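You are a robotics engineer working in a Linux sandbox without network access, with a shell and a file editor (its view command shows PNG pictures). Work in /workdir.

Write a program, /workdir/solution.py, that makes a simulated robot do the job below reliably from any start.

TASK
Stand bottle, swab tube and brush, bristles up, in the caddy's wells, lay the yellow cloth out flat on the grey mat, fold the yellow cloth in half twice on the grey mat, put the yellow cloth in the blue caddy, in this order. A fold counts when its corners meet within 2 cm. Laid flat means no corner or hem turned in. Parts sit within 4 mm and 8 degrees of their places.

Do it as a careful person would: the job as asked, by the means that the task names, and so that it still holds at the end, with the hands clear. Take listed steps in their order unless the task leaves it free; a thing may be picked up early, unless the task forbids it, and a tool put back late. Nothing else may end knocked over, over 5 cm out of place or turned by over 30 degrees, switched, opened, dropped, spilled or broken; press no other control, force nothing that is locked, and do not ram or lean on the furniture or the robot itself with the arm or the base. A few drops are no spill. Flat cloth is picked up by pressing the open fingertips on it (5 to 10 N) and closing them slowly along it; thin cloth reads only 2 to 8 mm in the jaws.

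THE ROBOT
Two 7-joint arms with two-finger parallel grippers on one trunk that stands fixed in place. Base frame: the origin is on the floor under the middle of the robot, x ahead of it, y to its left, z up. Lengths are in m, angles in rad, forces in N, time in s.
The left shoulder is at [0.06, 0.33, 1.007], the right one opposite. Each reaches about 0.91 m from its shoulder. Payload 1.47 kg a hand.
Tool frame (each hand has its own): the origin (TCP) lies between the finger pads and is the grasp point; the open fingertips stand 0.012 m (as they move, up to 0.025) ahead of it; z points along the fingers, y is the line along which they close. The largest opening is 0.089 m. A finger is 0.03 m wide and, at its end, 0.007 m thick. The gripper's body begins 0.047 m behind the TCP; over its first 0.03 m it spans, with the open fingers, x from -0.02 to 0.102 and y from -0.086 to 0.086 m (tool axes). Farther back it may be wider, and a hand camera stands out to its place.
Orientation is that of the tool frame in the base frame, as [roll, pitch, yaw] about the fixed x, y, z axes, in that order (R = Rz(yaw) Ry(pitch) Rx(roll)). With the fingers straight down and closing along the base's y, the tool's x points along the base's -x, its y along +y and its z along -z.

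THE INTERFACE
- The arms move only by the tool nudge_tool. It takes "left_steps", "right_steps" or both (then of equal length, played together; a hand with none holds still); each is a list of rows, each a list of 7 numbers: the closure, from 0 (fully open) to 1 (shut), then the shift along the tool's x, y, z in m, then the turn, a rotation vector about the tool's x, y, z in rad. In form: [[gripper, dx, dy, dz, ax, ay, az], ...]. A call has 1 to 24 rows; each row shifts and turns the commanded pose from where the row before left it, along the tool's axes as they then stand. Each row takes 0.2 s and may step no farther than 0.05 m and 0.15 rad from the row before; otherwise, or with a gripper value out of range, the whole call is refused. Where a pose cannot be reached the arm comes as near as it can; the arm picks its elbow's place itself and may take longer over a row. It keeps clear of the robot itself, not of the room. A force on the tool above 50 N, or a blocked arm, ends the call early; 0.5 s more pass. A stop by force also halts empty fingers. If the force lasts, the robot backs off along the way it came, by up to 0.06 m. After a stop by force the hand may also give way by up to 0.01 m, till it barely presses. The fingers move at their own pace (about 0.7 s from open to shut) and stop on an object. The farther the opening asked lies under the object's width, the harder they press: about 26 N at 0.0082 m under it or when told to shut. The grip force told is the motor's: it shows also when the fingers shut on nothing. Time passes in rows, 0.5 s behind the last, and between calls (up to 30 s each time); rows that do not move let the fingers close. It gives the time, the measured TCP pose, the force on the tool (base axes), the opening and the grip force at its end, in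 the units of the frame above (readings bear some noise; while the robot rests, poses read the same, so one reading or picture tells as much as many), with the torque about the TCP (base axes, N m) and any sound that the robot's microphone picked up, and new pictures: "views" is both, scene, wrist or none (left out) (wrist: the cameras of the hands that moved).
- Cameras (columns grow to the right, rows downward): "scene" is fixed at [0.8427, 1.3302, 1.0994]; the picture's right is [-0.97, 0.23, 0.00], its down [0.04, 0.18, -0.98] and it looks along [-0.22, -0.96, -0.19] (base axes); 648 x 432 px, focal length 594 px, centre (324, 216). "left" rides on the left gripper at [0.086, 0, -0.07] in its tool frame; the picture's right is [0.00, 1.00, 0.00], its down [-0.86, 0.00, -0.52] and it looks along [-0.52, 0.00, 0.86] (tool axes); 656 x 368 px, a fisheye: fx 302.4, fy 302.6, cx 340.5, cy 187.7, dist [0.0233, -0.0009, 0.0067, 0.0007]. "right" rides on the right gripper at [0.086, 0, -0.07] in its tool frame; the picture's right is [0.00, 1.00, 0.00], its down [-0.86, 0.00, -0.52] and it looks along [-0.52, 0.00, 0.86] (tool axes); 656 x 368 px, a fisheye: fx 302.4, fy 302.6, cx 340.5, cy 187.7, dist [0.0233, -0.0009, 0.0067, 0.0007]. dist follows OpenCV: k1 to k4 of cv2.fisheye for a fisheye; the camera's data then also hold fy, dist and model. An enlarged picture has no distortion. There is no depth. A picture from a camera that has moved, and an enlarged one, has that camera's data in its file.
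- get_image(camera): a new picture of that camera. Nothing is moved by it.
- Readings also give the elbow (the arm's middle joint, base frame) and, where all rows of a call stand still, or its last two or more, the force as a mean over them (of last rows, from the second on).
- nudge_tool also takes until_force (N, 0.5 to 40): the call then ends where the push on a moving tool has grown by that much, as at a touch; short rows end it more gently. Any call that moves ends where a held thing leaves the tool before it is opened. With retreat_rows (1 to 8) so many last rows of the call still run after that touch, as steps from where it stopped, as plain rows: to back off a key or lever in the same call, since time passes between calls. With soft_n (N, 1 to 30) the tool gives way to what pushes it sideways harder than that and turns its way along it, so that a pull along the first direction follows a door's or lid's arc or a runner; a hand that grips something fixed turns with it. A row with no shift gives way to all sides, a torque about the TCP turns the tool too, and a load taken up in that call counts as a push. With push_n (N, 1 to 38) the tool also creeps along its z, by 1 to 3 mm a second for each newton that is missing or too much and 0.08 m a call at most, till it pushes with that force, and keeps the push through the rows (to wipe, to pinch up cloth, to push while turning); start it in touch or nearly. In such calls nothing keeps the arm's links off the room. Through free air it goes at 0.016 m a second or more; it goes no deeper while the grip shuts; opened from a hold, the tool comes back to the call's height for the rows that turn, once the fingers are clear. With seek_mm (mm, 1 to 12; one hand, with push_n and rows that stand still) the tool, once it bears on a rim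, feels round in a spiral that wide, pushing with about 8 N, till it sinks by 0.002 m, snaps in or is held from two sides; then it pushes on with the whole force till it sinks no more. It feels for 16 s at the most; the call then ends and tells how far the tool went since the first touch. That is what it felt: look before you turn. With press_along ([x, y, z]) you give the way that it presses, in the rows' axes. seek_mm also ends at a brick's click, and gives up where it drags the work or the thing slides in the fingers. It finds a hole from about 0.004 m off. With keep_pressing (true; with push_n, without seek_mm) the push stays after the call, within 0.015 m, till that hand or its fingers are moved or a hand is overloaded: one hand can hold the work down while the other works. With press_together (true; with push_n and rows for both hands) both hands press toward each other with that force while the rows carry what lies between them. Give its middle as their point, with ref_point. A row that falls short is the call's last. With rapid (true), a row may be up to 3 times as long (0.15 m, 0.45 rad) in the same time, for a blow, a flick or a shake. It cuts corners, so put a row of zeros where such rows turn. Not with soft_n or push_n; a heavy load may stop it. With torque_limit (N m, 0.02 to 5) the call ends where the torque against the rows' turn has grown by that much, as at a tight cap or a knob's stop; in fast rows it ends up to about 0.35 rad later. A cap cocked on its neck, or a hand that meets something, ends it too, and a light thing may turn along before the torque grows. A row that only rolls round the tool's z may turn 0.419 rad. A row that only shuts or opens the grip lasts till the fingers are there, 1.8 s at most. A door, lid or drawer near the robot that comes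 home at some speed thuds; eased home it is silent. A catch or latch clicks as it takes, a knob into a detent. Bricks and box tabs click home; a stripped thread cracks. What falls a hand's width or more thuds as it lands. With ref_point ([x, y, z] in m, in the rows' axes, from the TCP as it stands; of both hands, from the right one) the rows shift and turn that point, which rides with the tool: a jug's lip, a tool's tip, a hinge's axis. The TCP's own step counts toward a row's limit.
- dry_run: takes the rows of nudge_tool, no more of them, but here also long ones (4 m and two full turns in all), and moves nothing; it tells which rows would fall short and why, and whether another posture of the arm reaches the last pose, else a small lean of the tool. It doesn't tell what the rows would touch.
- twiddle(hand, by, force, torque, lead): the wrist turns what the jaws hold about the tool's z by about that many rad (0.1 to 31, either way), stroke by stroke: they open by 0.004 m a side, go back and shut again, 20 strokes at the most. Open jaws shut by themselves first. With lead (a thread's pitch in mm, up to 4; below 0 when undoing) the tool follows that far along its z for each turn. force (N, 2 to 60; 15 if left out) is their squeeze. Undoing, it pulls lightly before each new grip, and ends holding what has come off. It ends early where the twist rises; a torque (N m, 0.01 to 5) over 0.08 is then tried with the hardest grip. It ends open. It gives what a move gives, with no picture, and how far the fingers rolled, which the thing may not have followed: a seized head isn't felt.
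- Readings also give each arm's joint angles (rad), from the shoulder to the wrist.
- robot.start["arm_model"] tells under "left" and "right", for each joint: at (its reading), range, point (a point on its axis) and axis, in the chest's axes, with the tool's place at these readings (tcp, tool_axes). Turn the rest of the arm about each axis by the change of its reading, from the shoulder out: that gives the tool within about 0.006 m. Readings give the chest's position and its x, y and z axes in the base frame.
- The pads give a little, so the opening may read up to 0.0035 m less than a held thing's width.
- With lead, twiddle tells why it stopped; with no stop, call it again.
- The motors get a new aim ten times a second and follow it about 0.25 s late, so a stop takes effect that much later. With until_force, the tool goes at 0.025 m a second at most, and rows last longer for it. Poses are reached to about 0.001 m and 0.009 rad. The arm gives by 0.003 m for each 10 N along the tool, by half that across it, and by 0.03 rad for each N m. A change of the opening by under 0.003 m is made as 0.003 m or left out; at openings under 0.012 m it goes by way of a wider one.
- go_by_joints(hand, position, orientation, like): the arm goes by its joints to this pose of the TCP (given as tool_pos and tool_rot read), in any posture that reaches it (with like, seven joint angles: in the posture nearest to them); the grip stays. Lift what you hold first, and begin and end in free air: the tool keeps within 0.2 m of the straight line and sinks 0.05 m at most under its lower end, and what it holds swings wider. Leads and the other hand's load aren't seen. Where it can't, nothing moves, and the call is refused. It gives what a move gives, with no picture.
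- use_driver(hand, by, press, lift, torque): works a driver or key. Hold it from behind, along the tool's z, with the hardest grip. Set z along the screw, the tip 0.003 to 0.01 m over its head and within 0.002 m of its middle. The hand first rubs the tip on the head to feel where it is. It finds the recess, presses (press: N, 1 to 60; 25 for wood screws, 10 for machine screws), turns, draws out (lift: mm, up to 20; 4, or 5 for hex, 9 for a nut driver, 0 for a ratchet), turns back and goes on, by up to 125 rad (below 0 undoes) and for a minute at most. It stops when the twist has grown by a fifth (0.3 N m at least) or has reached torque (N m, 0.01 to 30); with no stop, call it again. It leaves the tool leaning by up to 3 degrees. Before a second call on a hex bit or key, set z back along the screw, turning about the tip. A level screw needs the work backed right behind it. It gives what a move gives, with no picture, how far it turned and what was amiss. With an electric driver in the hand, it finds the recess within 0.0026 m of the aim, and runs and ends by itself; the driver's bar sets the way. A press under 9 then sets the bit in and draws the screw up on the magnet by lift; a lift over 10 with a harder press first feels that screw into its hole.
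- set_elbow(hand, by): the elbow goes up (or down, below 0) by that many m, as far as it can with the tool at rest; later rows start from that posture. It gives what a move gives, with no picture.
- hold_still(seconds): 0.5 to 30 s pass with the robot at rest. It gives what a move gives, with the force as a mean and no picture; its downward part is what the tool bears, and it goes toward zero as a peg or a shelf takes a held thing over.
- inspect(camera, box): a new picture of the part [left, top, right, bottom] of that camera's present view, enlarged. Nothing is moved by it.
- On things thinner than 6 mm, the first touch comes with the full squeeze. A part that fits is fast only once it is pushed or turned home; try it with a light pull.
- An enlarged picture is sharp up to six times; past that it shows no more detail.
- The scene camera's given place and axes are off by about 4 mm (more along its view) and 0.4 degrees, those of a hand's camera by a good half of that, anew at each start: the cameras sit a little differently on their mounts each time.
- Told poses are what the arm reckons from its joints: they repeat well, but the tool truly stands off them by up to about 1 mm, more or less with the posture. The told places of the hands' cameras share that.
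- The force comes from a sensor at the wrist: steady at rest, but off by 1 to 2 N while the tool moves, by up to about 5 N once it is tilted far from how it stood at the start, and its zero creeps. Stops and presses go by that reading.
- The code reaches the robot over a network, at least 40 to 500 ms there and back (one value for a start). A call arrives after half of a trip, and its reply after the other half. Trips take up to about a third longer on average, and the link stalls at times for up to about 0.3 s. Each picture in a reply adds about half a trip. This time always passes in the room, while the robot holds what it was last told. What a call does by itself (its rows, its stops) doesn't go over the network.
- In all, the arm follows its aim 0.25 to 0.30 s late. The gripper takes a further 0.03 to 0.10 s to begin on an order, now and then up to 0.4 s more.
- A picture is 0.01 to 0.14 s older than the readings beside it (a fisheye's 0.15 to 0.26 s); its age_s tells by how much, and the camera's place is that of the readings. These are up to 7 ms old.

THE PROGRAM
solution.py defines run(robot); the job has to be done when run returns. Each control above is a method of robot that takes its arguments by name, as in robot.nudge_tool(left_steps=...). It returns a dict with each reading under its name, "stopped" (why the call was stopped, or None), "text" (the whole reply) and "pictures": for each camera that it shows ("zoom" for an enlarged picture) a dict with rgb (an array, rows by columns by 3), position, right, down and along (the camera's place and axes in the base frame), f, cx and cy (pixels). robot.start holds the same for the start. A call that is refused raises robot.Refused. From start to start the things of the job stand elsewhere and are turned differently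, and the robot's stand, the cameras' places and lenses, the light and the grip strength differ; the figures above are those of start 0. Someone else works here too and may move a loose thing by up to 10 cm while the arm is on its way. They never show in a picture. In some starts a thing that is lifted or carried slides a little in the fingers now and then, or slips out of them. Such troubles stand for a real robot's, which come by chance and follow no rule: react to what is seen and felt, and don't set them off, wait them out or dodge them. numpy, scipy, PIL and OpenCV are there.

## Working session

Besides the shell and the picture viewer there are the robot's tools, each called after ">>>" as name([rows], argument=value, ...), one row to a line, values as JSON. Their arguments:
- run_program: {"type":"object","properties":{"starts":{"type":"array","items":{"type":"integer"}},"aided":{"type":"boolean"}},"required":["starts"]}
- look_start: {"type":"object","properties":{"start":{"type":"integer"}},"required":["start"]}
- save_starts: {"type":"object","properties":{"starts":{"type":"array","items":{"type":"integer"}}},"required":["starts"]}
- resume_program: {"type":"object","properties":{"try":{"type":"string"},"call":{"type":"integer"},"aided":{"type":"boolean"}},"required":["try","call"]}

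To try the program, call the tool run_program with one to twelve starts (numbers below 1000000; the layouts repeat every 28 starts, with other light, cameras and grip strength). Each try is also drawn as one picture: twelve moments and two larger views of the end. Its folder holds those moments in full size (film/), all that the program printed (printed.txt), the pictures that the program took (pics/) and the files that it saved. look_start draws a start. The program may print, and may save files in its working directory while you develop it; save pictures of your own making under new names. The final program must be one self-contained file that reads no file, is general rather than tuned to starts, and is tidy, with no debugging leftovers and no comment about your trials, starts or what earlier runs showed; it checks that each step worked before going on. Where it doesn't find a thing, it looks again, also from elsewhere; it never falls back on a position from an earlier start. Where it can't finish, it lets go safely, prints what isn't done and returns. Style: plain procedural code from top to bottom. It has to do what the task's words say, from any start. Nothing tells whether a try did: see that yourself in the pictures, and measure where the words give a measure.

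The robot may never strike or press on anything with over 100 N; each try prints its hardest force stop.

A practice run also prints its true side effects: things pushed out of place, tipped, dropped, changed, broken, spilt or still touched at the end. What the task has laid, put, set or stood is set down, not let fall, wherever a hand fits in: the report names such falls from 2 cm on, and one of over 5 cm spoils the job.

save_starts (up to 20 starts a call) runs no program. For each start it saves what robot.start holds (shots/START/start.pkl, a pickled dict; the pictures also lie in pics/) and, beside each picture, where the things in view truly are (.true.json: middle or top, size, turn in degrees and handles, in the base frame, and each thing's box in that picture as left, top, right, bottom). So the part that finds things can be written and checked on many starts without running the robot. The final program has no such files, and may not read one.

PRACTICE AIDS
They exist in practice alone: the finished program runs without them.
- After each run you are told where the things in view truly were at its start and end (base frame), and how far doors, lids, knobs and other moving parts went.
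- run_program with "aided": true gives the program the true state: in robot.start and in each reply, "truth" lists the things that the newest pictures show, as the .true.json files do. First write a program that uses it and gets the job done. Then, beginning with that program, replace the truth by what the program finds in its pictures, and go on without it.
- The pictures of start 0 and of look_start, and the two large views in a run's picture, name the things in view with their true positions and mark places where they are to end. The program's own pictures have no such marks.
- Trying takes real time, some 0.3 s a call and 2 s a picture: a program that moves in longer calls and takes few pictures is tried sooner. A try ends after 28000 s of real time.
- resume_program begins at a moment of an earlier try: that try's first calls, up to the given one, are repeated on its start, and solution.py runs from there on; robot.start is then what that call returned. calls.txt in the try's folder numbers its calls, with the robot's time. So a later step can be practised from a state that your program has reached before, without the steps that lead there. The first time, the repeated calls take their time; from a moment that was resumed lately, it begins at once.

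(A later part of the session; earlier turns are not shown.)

```bash
cd /workdir && cat src/items.py && cat tools/packets.py
```

```text
# ---------------------------------------------------------------- bottle, swab tube and brush

# All lengths run from the foot. mark: the middle of the coloured part; hold: where the fingers take it.
ITEMS = {
    "bottle": {"well": 0, "radius": 0.02, "length": 0.101, "colour": "red", "mark": 0.093, "mark_radius": 0.0106, "hold": 0.066, "back": -0.25},
    "swab tube": {"well": 1, "radius": 0.0135, "length": 0.088, "colour": "green", "mark": 0.07, "mark_radius": 0.0127, "hold": 0.066, "back": -0.2},
    "brush": {"well": 2, "radius": 0.0075, "length": 0.128, "colour": "brown", "mark": 0.118, "mark_radius": 0.0065, "hold": 0.079, "back": 0.0},
}
HANDLE = 0.094  # the length of the brush's black handle
WELL_DEPTH = 0.037
CLEAR = 0.022  # the room kept under a carried thing


def floor_at(xy):
    """The height of what a thing rests on there: the mat, the tray or the bench."""
    mat = WORLD["mat"]
    if max(abs((xy[:2] - mat[:2]) @ toward(mat[2] + a)) for a in (0, np.pi / 2)) < MAT / 2:
        return WORLD["table"] + 0.002
    return WORLD["table"] + (0.004 if norm(xy[:2] - tray()[0]) < 0.12 else 0.0)


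def standing(foot):
    return {"foot": foot, "axis": UP, "stands": True}


def lying(name, foot, way):
    return {"foot": vec(foot, floor_at(foot) + ITEMS[name]["radius"]), "axis": vec(way, 0), "stands": False}


def middle_of(name, item):
    return (item["foot"] + item["axis"] * ITEMS[name]["length"] / 2)[:2]


def see_brush(cam, centre, half, res):
    """The lying brush: a small brown tuft with a dark, straight handle leading away from it."""
    view = top_view(cam, floor_at(centre) + 0.0075, centre, half, res)
    shade = cv2.GaussianBlur(np.log(view["rgb"].max(2) + 0.03), (0, 0), 0.0006 / res)
    mark, best = ITEMS["brush"]["mark"], (0.12, None)
    along = np.linspace(0.008, HANDLE - 0.008, 14)[:, None] - mark

    def darkness(tuft, angles, gap):
        way, side = toward(angles).T[:, None], toward(angles + np.pi / 2).T[:, None]
        line = tuft + along * way
        steps = [sample(view, shade, line + k * (0.0075 + gap) * side) - sample(view, shade, line + k * (0.0075 - gap) * side) for k in (-1, 1)]
        return (np.clip(np.minimum(*steps), -0.2, 0.5) * sample(view, view["seen"], line) * (line[..., 0] > WORLD["edge"] - 0.02)).mean(-1)

    for patch in patches(view, opened(view, coloured(view, "brown") & ~coloured(view, "cloth"), 0.005), 0.00009)[:25]:
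        points = places(view, patch)
        if np.ptp(points, axis=0).max() > 0.05 or points[:, 0].mean() < WORLD["edge"]:
            continue
        tuft, angles = points.mean(0), np.linspace(-np.pi, np.pi, 180)
        angle = angles[np.argmax(darkness(tuft, angles, 0.005))]
        angles = angle + np.linspace(-0.12, 0.12, 25)
        for at in tuft + np.outer(np.linspace(-0.005, 0.005, 11), toward(angle + np.pi / 2)):
            score = darkness(at, angles, 0.004) + darkness(at, angles, 0.002)
            if score.max() / 2 > best[0]:
                way = toward(angles[np.argmax(score)])
                best = (score.max() / 2, lying("brush", at - mark * way, way))
    return best[1]


def see_mark(cam, name, centre, half, res, foot_z):
    """Where the coloured part of a standing thing is and how wide it looks, as a share of its true width."""
    spec = ITEMS[name]
    view = top_view(cam, foot_z + spec["mark"], centre, half, res)
    found = patches(view, opened(view, coloured(view, spec["colour"]), 0.003), 0.6 * spec["mark_radius"] ** 2)
    if not found:
        return None, 0
    first = places(view, found[0]).mean(0)
    mask = np.any([m for m in found if norm(places(view, m).mean(0) - first) < 0.05], 0)
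    top = (cam["position"][2] - foot_z - spec["length"]) / (cam["position"][2] - view["z"])
    return places(view, mask).mean(0), ndimage.distance_transform_edt(ndimage.binary_fill_holes(mask)).max() * res * top / spec["mark_radius"]


def see_fallen(cam, name, centre):
    """A bottle or tube that lies on its side: the coloured part gives its place, the outline its direction."""
    spec = ITEMS[name]
    view = top_view(cam, floor_at(centre) + spec["radius"], centre, 0.16, 0.0007)
    found = patches(view, opened(view, coloured(view, spec["colour"]), 0.003), 0.00012)
    if not found:
        return None
    marks = [places(view, m).mean(0) for m in found[:2]]
    if name == "swab tube" and len(marks) == 2:
        way = unit(marks[1] - marks[0])
        return lying(name, marks[1] - 0.082 * way, way)
    shade = cv2.GaussianBlur(np.log(view["rgb"].mean(2) + 0.03), (0, 0), 1)
    s = np.linspace(0.008, spec["mark"] - 0.025, 20)[:, None]
    scores = []
    angles = np.linspace(0, 2 * np.pi, 180, endpoint=False)
    for a in angles:
        line, side = marks[0] + (s - spec["mark"]) * toward(a), toward(a + np.pi / 2)
        steps = [sample(view, shade, line + k * (spec["radius"] + 0.002) * side) - sample(view, shade, line + k * (spec["radius"] - 0.002) * side)
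                 for k in (-1, 1)]
        scores.append(sum(np.sqrt(np.median(np.abs(step))) for step in steps))
    way = toward(angles[np.argmax(ndimage.gaussian_filter1d(scores, 1.5, mode="wrap"))])
    return lying(name, marks[0] - spec["mark"] * way, way)


def glimpse(cam, name):
    """A thing's rough pose from a wide view, or None."""
    if name == "brush":
        return see_brush(cam, *BENCH, 0.0015)
    xy, _ = see_mark(cam, name, *BENCH, 0.0015, WORLD["table"])
    return None if xy is None else standing(vec(xy, floor_at(xy)))


def note_obstacles(cam):
    """Remember what stands about in this view, as (x, y, radius, top) posts."""
    for name in ITEMS:
        item = glimpse(cam, name)
        if item is not None and name not in WORLD["done"]:
            WORLD["things"][name] = item
    view = top_view(cam, WORLD["table"] + 0.01, *BENCH, 0.012)
    cloth = patches(view, coloured(view, "yellow"), 0.004)
    if cloth:
        depth = ndimage.distance_transform_edt(cloth[0])[cloth[0]] * view["res"]
        WORLD["heap"] = np.column_stack([places(view, cloth[0]), np.full(len(depth), 0.006), WORLD["table"] + np.minimum(0.06, 1.5 * depth)])


def obstacles(name):
    posts = [np.array([[0, 0, 0, 0.0]]), WORLD["heap"]]
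    for key, item in WORLD["things"].items():
        spec = ITEMS[key]
        for s in [] if key == name else np.linspace(0, spec["length"], 1 if item["stands"] else 9):
            top = item["foot"][2] + (spec["length"] if item["stands"] else spec["radius"])
            posts.append([vec((item["foot"] + s * item["axis"])[:2], spec["radius"], top)])
    middle, ahead = tray()
    side = ahead[::-1] * [-1, 1]
    for t in np.linspace(-1, 1, 15):
        for a, b in ((t, -1), (t, 1), (-1, t), (1, t), (1.25, t), (1.5, t)):
            posts.append([vec(middle + 0.106 * (a * ahead + b * side), 0.004, WORLD["table"] + BLOCK)])
    return np.vstack(posts)


def hand_points(opening):
    """Points on the outside of the fingers, the gripper's body and its camera, in the tool frame."""
    half = opening / 2
    body = [[x, side * y, z] for side in (-1, 1) for x in (-0.015, 0, 0.015)
            for y, z in ((half, 0.024), (half + 0.008, 0.024), (half + 0.012, 0), (half + 0.025, -0.025), (half + 0.042, -0.047))]
    body += [[x, y, -0.047] for x in (0.03, 0.065, 0.102) for y in (-0.02, 0.02)]
    return np.array(body + [[-0.04, y, -0.09] for y in (-0.05, 0, 0.05)])


def clearance(p, R, opening, posts):
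    """The least gap between the open hand and the posts."""
    points = p + hand_points(opening) @ R.T
    beside = np.linalg.norm(points[:, None, :2] - posts[:, :2], axis=2) - posts[:, 2]
    return float(np.maximum(beside, points[:, None, 2] - posts[:, 3]).min())


def grip_pose(name, item, heading, tilt):
    spec, R = ITEMS[name], lean(heading, tilt)
    spot = item["foot"] + spec["hold"] * item["axis"]
    if item["stands"]:
        return spot - 0.006 * R[:, 2], R
    low = floor_at(spot) + max(0.0012, spec["radius"] - 0.012)
    return vec((spot - 0.02 * R[:, 2])[:2], low + tip_drop(R, 2 * spec["radius"])), R


def choose_grip(hand, name, item, upright):
    """The best way for a hand to take a thing, as (heading, tilt), or None. upright: it is to go into its well."""
    spec, out = ITEMS[name], outward(hand, item["foot"])
    if item["stands"]:
        turns = np.linspace(-0.7, 0.7, 5) if upright else np.linspace(-1.6, 1.6, 17)
        ways = [(out + t, tilt) for t in turns for tilt in ([LOOK_TILT] if upright else [LOOK_TILT, 0.25, 0, 0.8])]
    elif upright:
        ways = [(bearing(item["axis"]), spec["back"])] if -1.3 < wrap(bearing(item["axis"]) - out) < -0.7 and item.get("laid") else []
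    else:
        ways = [(bearing(item["axis"]), tilt) for tilt in (0, 0.3, 0.6)]
        if abs(wrap(ways[0][0] - out)) > 2.3:
            ways = [(heading + np.pi, tilt) for heading, tilt in ways]
    posts, best = obstacles(name), (-np.inf, None)
    for heading, tilt in ways:
        p, R = grip_pose(name, item, heading, tilt)
        room = clearance(p, R, 2 * spec["radius"] + 0.024, posts)
        turn = abs(wrap(heading - out))
        score = min(room, 0.02) - 0.002 * turn * (1 + 2 * tilt) - 0.002 * abs(tilt - (LOOK_TILT if item["stands"] else 0))
        if min(spare_reach(hand, p, R), spare_reach(hand, p + 0.05 * UP, R)) > 0.008 and turn < 2.5 and score > best[0]:
            best = (score, (heading, tilt))
    return best[1]


def look_at_item(hand, name, item):
    """Look down on a thing from close by till it is under the camera; None if it is not there."""
    spec = ITEMS[name]
    xy = middle_of(name, item)
    for _ in range(4):
        cam = look(hand, xy, 0.27)
        below = cam["position"][:2]
        item = see_brush(cam, xy, 0.2, 0.0006) if name == "brush" else None
        if item is None:
            at, size = see_mark(cam, name, xy, 0.07 if name == "brush" else 0.16, 0.0005, floor_at(xy))
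            if at is None or name == "brush" and not 0.75 < size < 1.6:
                return None
            item = standing(vec(at, floor_at(at))) if size > 0.82 or name == "brush" else see_fallen(cam, name, at)
            if size > 1.2:
                item["foot"][2] = WORLD["table"] + BLOCK
        if item is None:
            return None
        moved, xy = norm(middle_of(name, item) - xy), middle_of(name, item)
        if norm(xy - below) < 0.025 or moved < 0.004:
            WORLD["things"][name] = item
            return item
    return None


def worker_for(xy):
    return min(HANDS, key=lambda h: norm(xy - SHOULDER[h][:2]) - (0.08 if h == "right" else 0))


def find_item(name):
    """Look for a thing where it was last known, then all over the bench."""
    item = known = WORLD["things"].pop(name, None)
    views = [(hand, *v) for pair in zip(*map(survey_poses, HANDS)) for hand, v in zip(HANDS, pair)]
    for view in [None, *views]:
        if view is not None:
            note_obstacles(look(*view))
            item = WORLD["things"].pop(name, None)
        if item is not None:
            item = look_at_item(worker_for(middle_of(name, item)), name, item)
            if item is not None:
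                item["laid"] = known is not None and known.get("laid") and norm(item["foot"] - known["foot"]) < 0.03
                return item
    raise Trouble(f"the {name} was not found")


def holds(hand):
    return width(hand) > 0.008


def take(hand, name, item, heading, tilt):
    """Grip a thing and lift it a little; returns its foot and axis in the tool frame, or None."""
    spec = ITEMS[name]
    p, R = grip_pose(name, item, heading, tilt)
    make_room(hand, p)
    GRIP[hand] = closure(2 * spec["radius"] + 0.024)
    rise = spec["length"] - spec["hold"] + 0.04 if item["stands"] else 2 * spec["radius"] + 0.025
    travel(hand, p + rise * UP, R, over=0.15, rest=2)
    cam = picture(hand)
    if item["stands"]:
        at, _ = see_mark(cam, name, item["foot"], 0.05, 0.0005, item["foot"][2])
        there = at is not None and norm(at - item["foot"][:2]) < 0.009
    else:
        mark = item["foot"] + spec["mark"] * item["axis"]
        there = any(coloured(top_view(cam, mark[2] + up, mark, 0.006, 0.0005), spec["colour"]).mean() > 0.2
                    for up in ([0] if item["laid"] else np.arange(0, 0.05, 0.01)))
    if not there:
        print('not there', item)  # DEV
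        return None
    if go(hand, p, R, step=0.01, until_force=5) and pose(hand)[0][2] > p[2] + 0.004:
        show('bumped', hand)  # DEV
        shift(hand, rise * UP)
        return None
    if name == "brush" and not item["stands"]:
        shift(hand, -0.008 * UP, step=0.002, until_force=1.5)
    else:
        go(hand, p, R)
    jaws(hand, closure(2 * spec["radius"] + 0.003), rows=2)
    jaws(hand, 1.0, rows=2)
    p, R = pose(hand)
    show('gripped', hand)  # DEV
    if abs(width(hand) - 2 * spec["radius"] + 0.001) > 0.005:
        let_go(hand, name)
        return None
    shift(hand, CLEAR * UP)
    return (item["foot"] - p) @ R * [1, 0, 1], unit(item["axis"] @ R * [1, 0, 1])


def let_go(hand, name):
    jaws(hand, closure(2 * ITEMS[name]["radius"] + 0.018), rows=3)
    R = pose(hand)[1]
    if R[2, 2] > -0.6:
        shift(hand, -0.05 * R[:, 2], step=0.02)
    go(hand, within_reach(hand, pose(hand)[0] + 0.08 * UP, R), step=0.03)


def carry_way(name, held, start, goal, lane, ramp):
    """Tool poses from start to goal that keep beyond x = lane and just clear of what is on the way, and their cost."""
    spec, posts = ITEMS[name], obstacles(name)
    rim = [held[0] + s * held[1] + spec["radius"] * k * d for s in np.linspace(0, spec["length"], 6) for k in (-1, 1)
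           for d in (vec(0, 1, 0), np.cross(held[1], [0, 1, 0]))]
    body = np.vstack([hand_points(2 * spec["radius"]), rim])
    (p0, R0), (p1, R1) = start, goal
    spin = Rot.from_matrix(R0.T @ R1).as_rotvec()
    corners = np.array([p0[:2], *(vec(max(p[0], lane), p0[1] + t * (p1[1] - p0[1])) for p, t in ((p0, ramp), (p1, 0.9))), p1[:2]])
    run = np.cumsum(vec(0, np.linalg.norm(np.diff(corners, axis=0), axis=1) + 1e-6))
    count = int(max(run[-1] / 0.018, norm(spin) / 0.089)) + 1
    upright = (R0 @ held[1])[2] > 0.7
    way, heights = [], []
    for t in np.linspace(0, 1, count + 1):
        xy, R = vec(*(np.interp(t * run[-1], run, corners[:, i]) for i in range(2))), R0 @ rotv(min(t * count * 0.089 / max(norm(spin), 1e-6), 1) * spin if not upright else t * spin)
        points = body @ R.T + vec(xy, 0)
        near = np.linalg.norm(points[:, None, :2] - posts[:, :2], axis=2) < posts[:, 2] + 0.02
        heights.append((np.where(near, posts[:, 3], WORLD["table"] + 0.002).max(1) + CLEAR - points[:, 2]).max())
        way.append((xy, R))
    heights[-1] = max(heights[-1], p1[2])
    heights = [max(z - 0.012 * max(abs(i - k) - 1, 0) for i, z in enumerate(heights)) for k in range(count + 1)]
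    way = [(vec(xy, z), R) for (xy, R), z in zip(way, heights)]
    margin = 0.2 if upright else 0.11
    return way, sum(0.02 + p[2] - min(p0[2], p1[2]) + max(0, WORLD["edge"] + margin - p[0]) for p, R in way)


def carry(hand, name, held, foot, R):
    """Take a held thing to where its foot is at foot, low and away from the bench's edge; False if it got lost."""
    goal = (foot - R @ held[0], R)
    ways = [carry_way(name, held, pose(hand), goal, WORLD["edge"] + lane, ramp) for lane in (0, 0.08, 0.11, 0.15, 0.2) for ramp in (0.1, 0.5)]
    way = min(ways, key=lambda w: w[1] + sum(spare_reach(hand, *at) < 0.005 for at in w[0]))[0]
    make_room(hand, goal[0])
    move({hand: way + [goal]}, step=0.023, turn=0.09, rest=2)
    show('carried', hand)  # DEV
    if holds(hand) and not NOW["stopped"] and norm(pose(hand)[0] - goal[0]) < 0.008:
        return True
    WORLD["things"][name] = standing(vec(pose(hand)[0][:2], WORLD["table"]))
    if holds(hand):
        set_down(hand, name)
    else:
        shift(hand, 0.08 * UP)
    park(hand, plain=True)
    return False


def set_down(hand, name):
    """Lower a held thing till it bears, then let it go."""
    shift(hand, (WORLD["table"] + 0.015 - pose(hand)[0][2]) * UP, step=0.004, until_force=3)
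    show('set down', hand)  # DEV
    let_go(hand, name)


def hand_over_place(hand, name, stands, tilt):
    """A free spot on the mat that both hands reach with ease."""
    posts = obstacles(name)
    spots = [on_mat(x, y) for x in ((0, -0.05, -0.1) if stands else (-0.08, -0.11)) for y in (-0.07, -0.1, -0.02)]
    return max(spots, key=lambda xy: min(0.09, (np.linalg.norm(posts[:, :2] - xy, axis=1) - posts[:, 2]).min())
               + min(0, spare_reach(hand, vec(xy, WORLD["table"] + 0.15), lean(outward(hand, xy), tilt)) - 0.01))


def pass_on(hand, name, item, way):
    """Move a thing to the mat, standing or lying so that the right hand can take it for its well."""
    spec, xy = ITEMS[name], hand_over_place(hand, name, item["stands"], way[1])
    held = take(hand, name, item, *way)
    if held is None:
        return
    if item["stands"]:
        R = lean(outward(hand, xy), way[1])
        there = standing(vec(xy, floor_at(xy)))
    else:
        aim = outward("right", xy) - 1.0
        if abs(wrap(way[0] - bearing(item["axis"]))) > 1:
            aim = outward(hand, xy) + np.pi / 2
        R = lean(way[0] + aim - bearing(item["axis"]), way[1])
        there = dict(lying(name, xy - (spec["hold"] - 0.01) * toward(aim), toward(aim)), laid=True)
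    if carry(hand, name, held, there["foot"] + CLEAR * UP, R):
        set_down(hand, name)
        WORLD["things"][name] = there


def refresh_wells(cam, k):
    """Measure the wells anew from a view of well k; False if that one is not where it was."""
    found = fit_well(cam, WORLD["wells"][k], WELL_RADIUS[k])
    print('well', k, WORLD["wells"][k], found, NOW['right_joint angles'])  # DEV
    if found is not None and norm(found - WORLD["wells"][k]) > 0.002:
        WORLD["wells"] += found - WORLD["wells"][k]
    return found is not None


def lower_into_well(hand, over, R):
    """Feel the held thing into its well, trying beside the aim if it has shifted in the fingers; returns how deep it went."""
    ahead, clear = vec(unit(R[:2, 0] + R[:2, 2]), 0), CLEAR
    for offset in (0, -0.003, 0.003, -0.006, 0.006):
        go(hand, over + offset * ahead + clear * UP, R, step=0.02, rest=1)
        go(hand, over + offset * ahead - (WELL_DEPTH + 0.005) * UP, R, step=0.004, until_force=3.5)
        depth = over[2] - pose(hand)[0][2]
        show(f'in depth {depth:.4f}', hand)  # DEV
        if depth > 0.008 or not holds(hand):
            break
        clear = 0.006 - depth
        shift(hand, 0.006 * UP)
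    return depth


def stand_in_well(name, item, way):
    hand, k = "right", ITEMS[name]["well"]
    held = take(hand, name, item, *way)
    if held is None:
        return
    well, heading = WORLD["wells"][k], outward(hand, WORLD["wells"][k])
    if item["stands"]:
        R, back = lean(heading, way[1]), -0.045 * toward(heading)
    else:
        # Turning it up with the fingers still pointing sideways keeps the wrist above the hand.
        heading -= 0.5
        R, back = lean(heading, way[1] + np.pi / 2), -0.13 * toward(heading) + 0.075 * toward(heading - np.pi / 2)
        if not carry(hand, name, held, vec(middle_of(name, item), item["foot"][2] + CLEAR), lean(way[0], way[1] + np.pi / 2)):
            return
    if not carry(hand, name, held, well + vec(back, CLEAR), R):
        return
    if not (item["stands"] or NOW[hand + "_joint angles"][5] > 0.3) or not refresh_wells(picture(hand), k):
        put_back(hand, name, item, held, way)
        park(hand, plain=True)
        find_wells_again()
        return
    well = WORLD["wells"][k]
    if not carry(hand, name, held, well + CLEAR * UP, R):
        return
    depth = lower_into_well(hand, well - R @ held[0] - (0 if item["stands"] else 0.0018) * R[:, 2], R)
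    if depth > 0.008 or not holds(hand):
        let_go(hand, name)
        WORLD["things"][name] = standing(well - WELL_DEPTH * UP)
    else:
        shift(hand, CLEAR * UP)
        put_back(hand, name, item, (held[0] + min(depth, 0) * held[1], held[1]), way)


def put_back(hand, name, item, held, way):
    """Return a held thing to where it was taken, for a fresh grip."""
    turned = (vec(middle_of(name, item), item["foot"][2] + CLEAR), lean(way[0], way[1] + np.pi / 2))
    if (item["stands"] or carry(hand, name, held, *turned)) and carry(hand, name, held, item["foot"] + CLEAR * UP, lean(*way)):
        set_down(hand, name)
        WORLD["things"][name] = item


def in_well(name):
    """Look whether a thing stands in its well, top up and all the way down."""
    spec = ITEMS[name]
    foot = WORLD["wells"][spec["well"]] - WELL_DEPTH * UP
    cam = look("right", foot, 0.29)
    at, size = see_mark(cam, name, foot, 0.04, 0.0004, foot[2])
    print('in well?', name, at, size, foot)  # DEV
    return at is not None and norm(at - foot[:2]) < 0.009 and 0.75 < size < (1.5 if name == "brush" else 1.15)


def near_its_well(name, within):
    item = WORLD["things"].get(name)
    return item is not None and item["stands"] and norm((item["foot"] - WORLD["wells"][ITEMS[name]["well"]])[:2]) < within


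def put_away(name):
    for _ in range(12):
        item = find_item(name)
        print(name, middle_of(name, item), item["stands"], (truth(name.split()[-1]) or {}).get('centre'))  # DEV
        if near_its_well(name, 0.11):
            find_wells_again()
        hand = worker_for(middle_of(name, item))
        way = choose_grip(hand, name, item, True) if hand == "right" else None
        level = not item["stands"] or len({floor_at(item["foot"] + [0, y, 0]) for y in (-0.02, 0.02)}) == 1
        if way is not None and level and not near_its_well(name, 0.008):
            stand_in_well(name, item, way)
        elif not near_its_well(name, 0.008):
            ways = [(h, choose_grip(h, name, item, False)) for h in (hand, other(hand))]
            hand, way = next(((h, w) for h, w in ways if w is not None), (None, None))
            if way is None:
                raise Trouble(f"the {name} is out of reach")
            pass_on(hand, name, item, way)
        if near_its_well(name, 0.008) and in_well(name):
            WORLD["done"].append(name)
            return
    raise Trouble(f"the {name} did not go into its well")


def get_ready():
    """Bring the arms into their plain posture and measure the bench, the mat and the caddy."""
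    for hand in HANDS:
        unwind(hand, *view_pose(hand, *next(survey_poses(hand))))
    find_mat()
    WORLD["table"] = feel_height("right", on_mat(-0.11, -0.11)) - 0.002
    WORLD["table_doubt"] = 0.0005
    print('table', WORLD["table"], WORLD["mat"], WORLD["edge"])  # DEV
    calibrate_on_wells()
    note_obstacles(look("left", *next(survey_poses("left"))))
import sys,pickle,glob; sys.path.insert(0,'/workdir/tools')
from off import *
use(globals(),'base','bench','cloth_see')
WORLD.update(table=0.74,edge=0.495)
rows=[];ims=[];seen=set()
for f in sorted(sum([glob.glob(f'/workdir/runs/{a}/snap_*[op].pkl') for a in sys.argv[1:]],[])):
    cam,t,hands=pickle.load(open(f,'rb'))[:3]
    if t is None or t['lies_open']>0.33: continue
    c=np.array(t['own_corners'])
    worst=max(norm(c[i]-c[j]) for i in range(4) for j in range(i))
    if worst>0.07 or str(np.round(c,2)) in seen: continue
    seen.add(str(np.round(c,2)))
    v=see_cloth(cam,np.array(t['centre'][:2]),0.12,0.001,0.008)
    if v is None: continue
    size=folded_box(v)[3]
    sh=np.log(v['rgb'][...,0]+0.03); m=v['mask'].astype(np.float32); inner=ndimage.distance_transform_edt(v['mask'])
    w=(inner>3).astype(np.float32)
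    g=lambda s: cv2.GaussianBlur(sh*w,(0,0),s)/np.maximum(cv2.GaussianBlur(w,(0,0),s),1e-3)
    dog=np.abs(g(1.5)-g(6))
    feats=[dog[inner>k].max() for k in (6,12,18,25)]
    rows.append((worst,f.split('/')[-2].replace('start','')+' '+f[-7:-4],size-0.149,v['area']/size.prod(),feats,cam['position'][2]))
    im=u8(v)
    for k,p in enumerate(c): cv2.circle(im,px(v,p),1,(255,0,0),-1)
    cv2.putText(im,rows[-1][1]+f' {worst*1000:.0f}mm',(2,12),0,0.4,(255,0,255),1); ims.append((worst,im))
for r in sorted(rows,key=lambda r:r[0]): print(f"{r[0]*1000:3.0f} {r[1]:12s} {np.round(r[2]*1000)} {r[3]:.3f} {np.round(r[4],2)} z={r[5]:.2f}")
sheet([i for _,i in sorted(ims,key=lambda r:r[0])],8)
```

```bash
cd /workdir && grep -h "span" runs/04[0-9]_*/log.txt runs/05*/log.txt | awk '{print $2, $4}' | sort | tr '\n' ';' ; echo; cp src/cloth_move.py src/old_cloth_move5.py; ls runs | tail -5; cat runs/057_start19/printed.txt | tail -5
```

```text
0.199 -0.40;0.202 0.05;0.204 -0.05;0.205 -0.50;0.208 -0.15;0.208 0.20;0.209 0.10;0.210 -0.10;0.211 -0.45;0.214 0.05;0.214 0.10;0.215 0.05;0.216 -0.05;0.216 0.00;0.216 0.15;0.217 -0.35;0.218 0.00;0.220 -0.05;0.220 0.15;0.220 0.15;0.220 1.40;0.221 0.10;0.222 0.00;0.222 0.10;0.222 0.30;0.223 -0.50;0.224 -0.05;0.224 0.15;0.226 -0.05;0.226 0.10;0.226 0.15;0.226 0.80;0.227 0.15;0.227 0.20;0.227 2.30;0.227 2.60;0.228 0.00;0.228 0.10;0.228 2.25;0.229 -0.60;0.229 2.80;0.230 -0.15;0.230 0.20;0.232 0.05;0.232 0.10;0.232 0.90;0.232 2.35;0.232 2.50;0.233 -0.20;0.233 0.20;0.233 0.30;0.234 0.00;0.234 0.05;0.234 0.55;0.235 -0.50;0.236 -0.05;0.236 1.65;0.238 0.30;0.238 0.60;0.238 1.15;0.239 0.30;0.239 0.30;0.239 0.70;0.240 0.10;0.240 0.20;0.240 1.35;0.240 1.75;0.241 -0.20;0.242 0.25;0.242 1.45;0.242 2.75;0.244 0.15;0.244 1.40;0.244 2.30;0.244 2.70;0.245 0.20;0.245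 0.90;0.245 1.35;0.245 2.40;0.246 0.00;0.246 0.35;0.246 1.85;0.247 1.95;0.248 1.60;0.248 1.75;0.249 -0.40;0.250 1.55;0.250 2.50;0.250 2.65;0.251 0.40;0.251 2.35;0.251 2.60;0.252 1.05;0.252 2.40;0.254 0.35;0.254 0.95;0.254 1.45;0.254 2.55;0.255 -0.15;0.255 0.25;0.255 0.70;0.255 2.85;0.256 -0.10;0.256 -0.20;0.256 0.05;0.256 1.15;0.257 0.45;0.257 0.50;0.258 1.90;0.259 0.05;
053_start19
054_start19
055_start19
056_start19
057_start19
```

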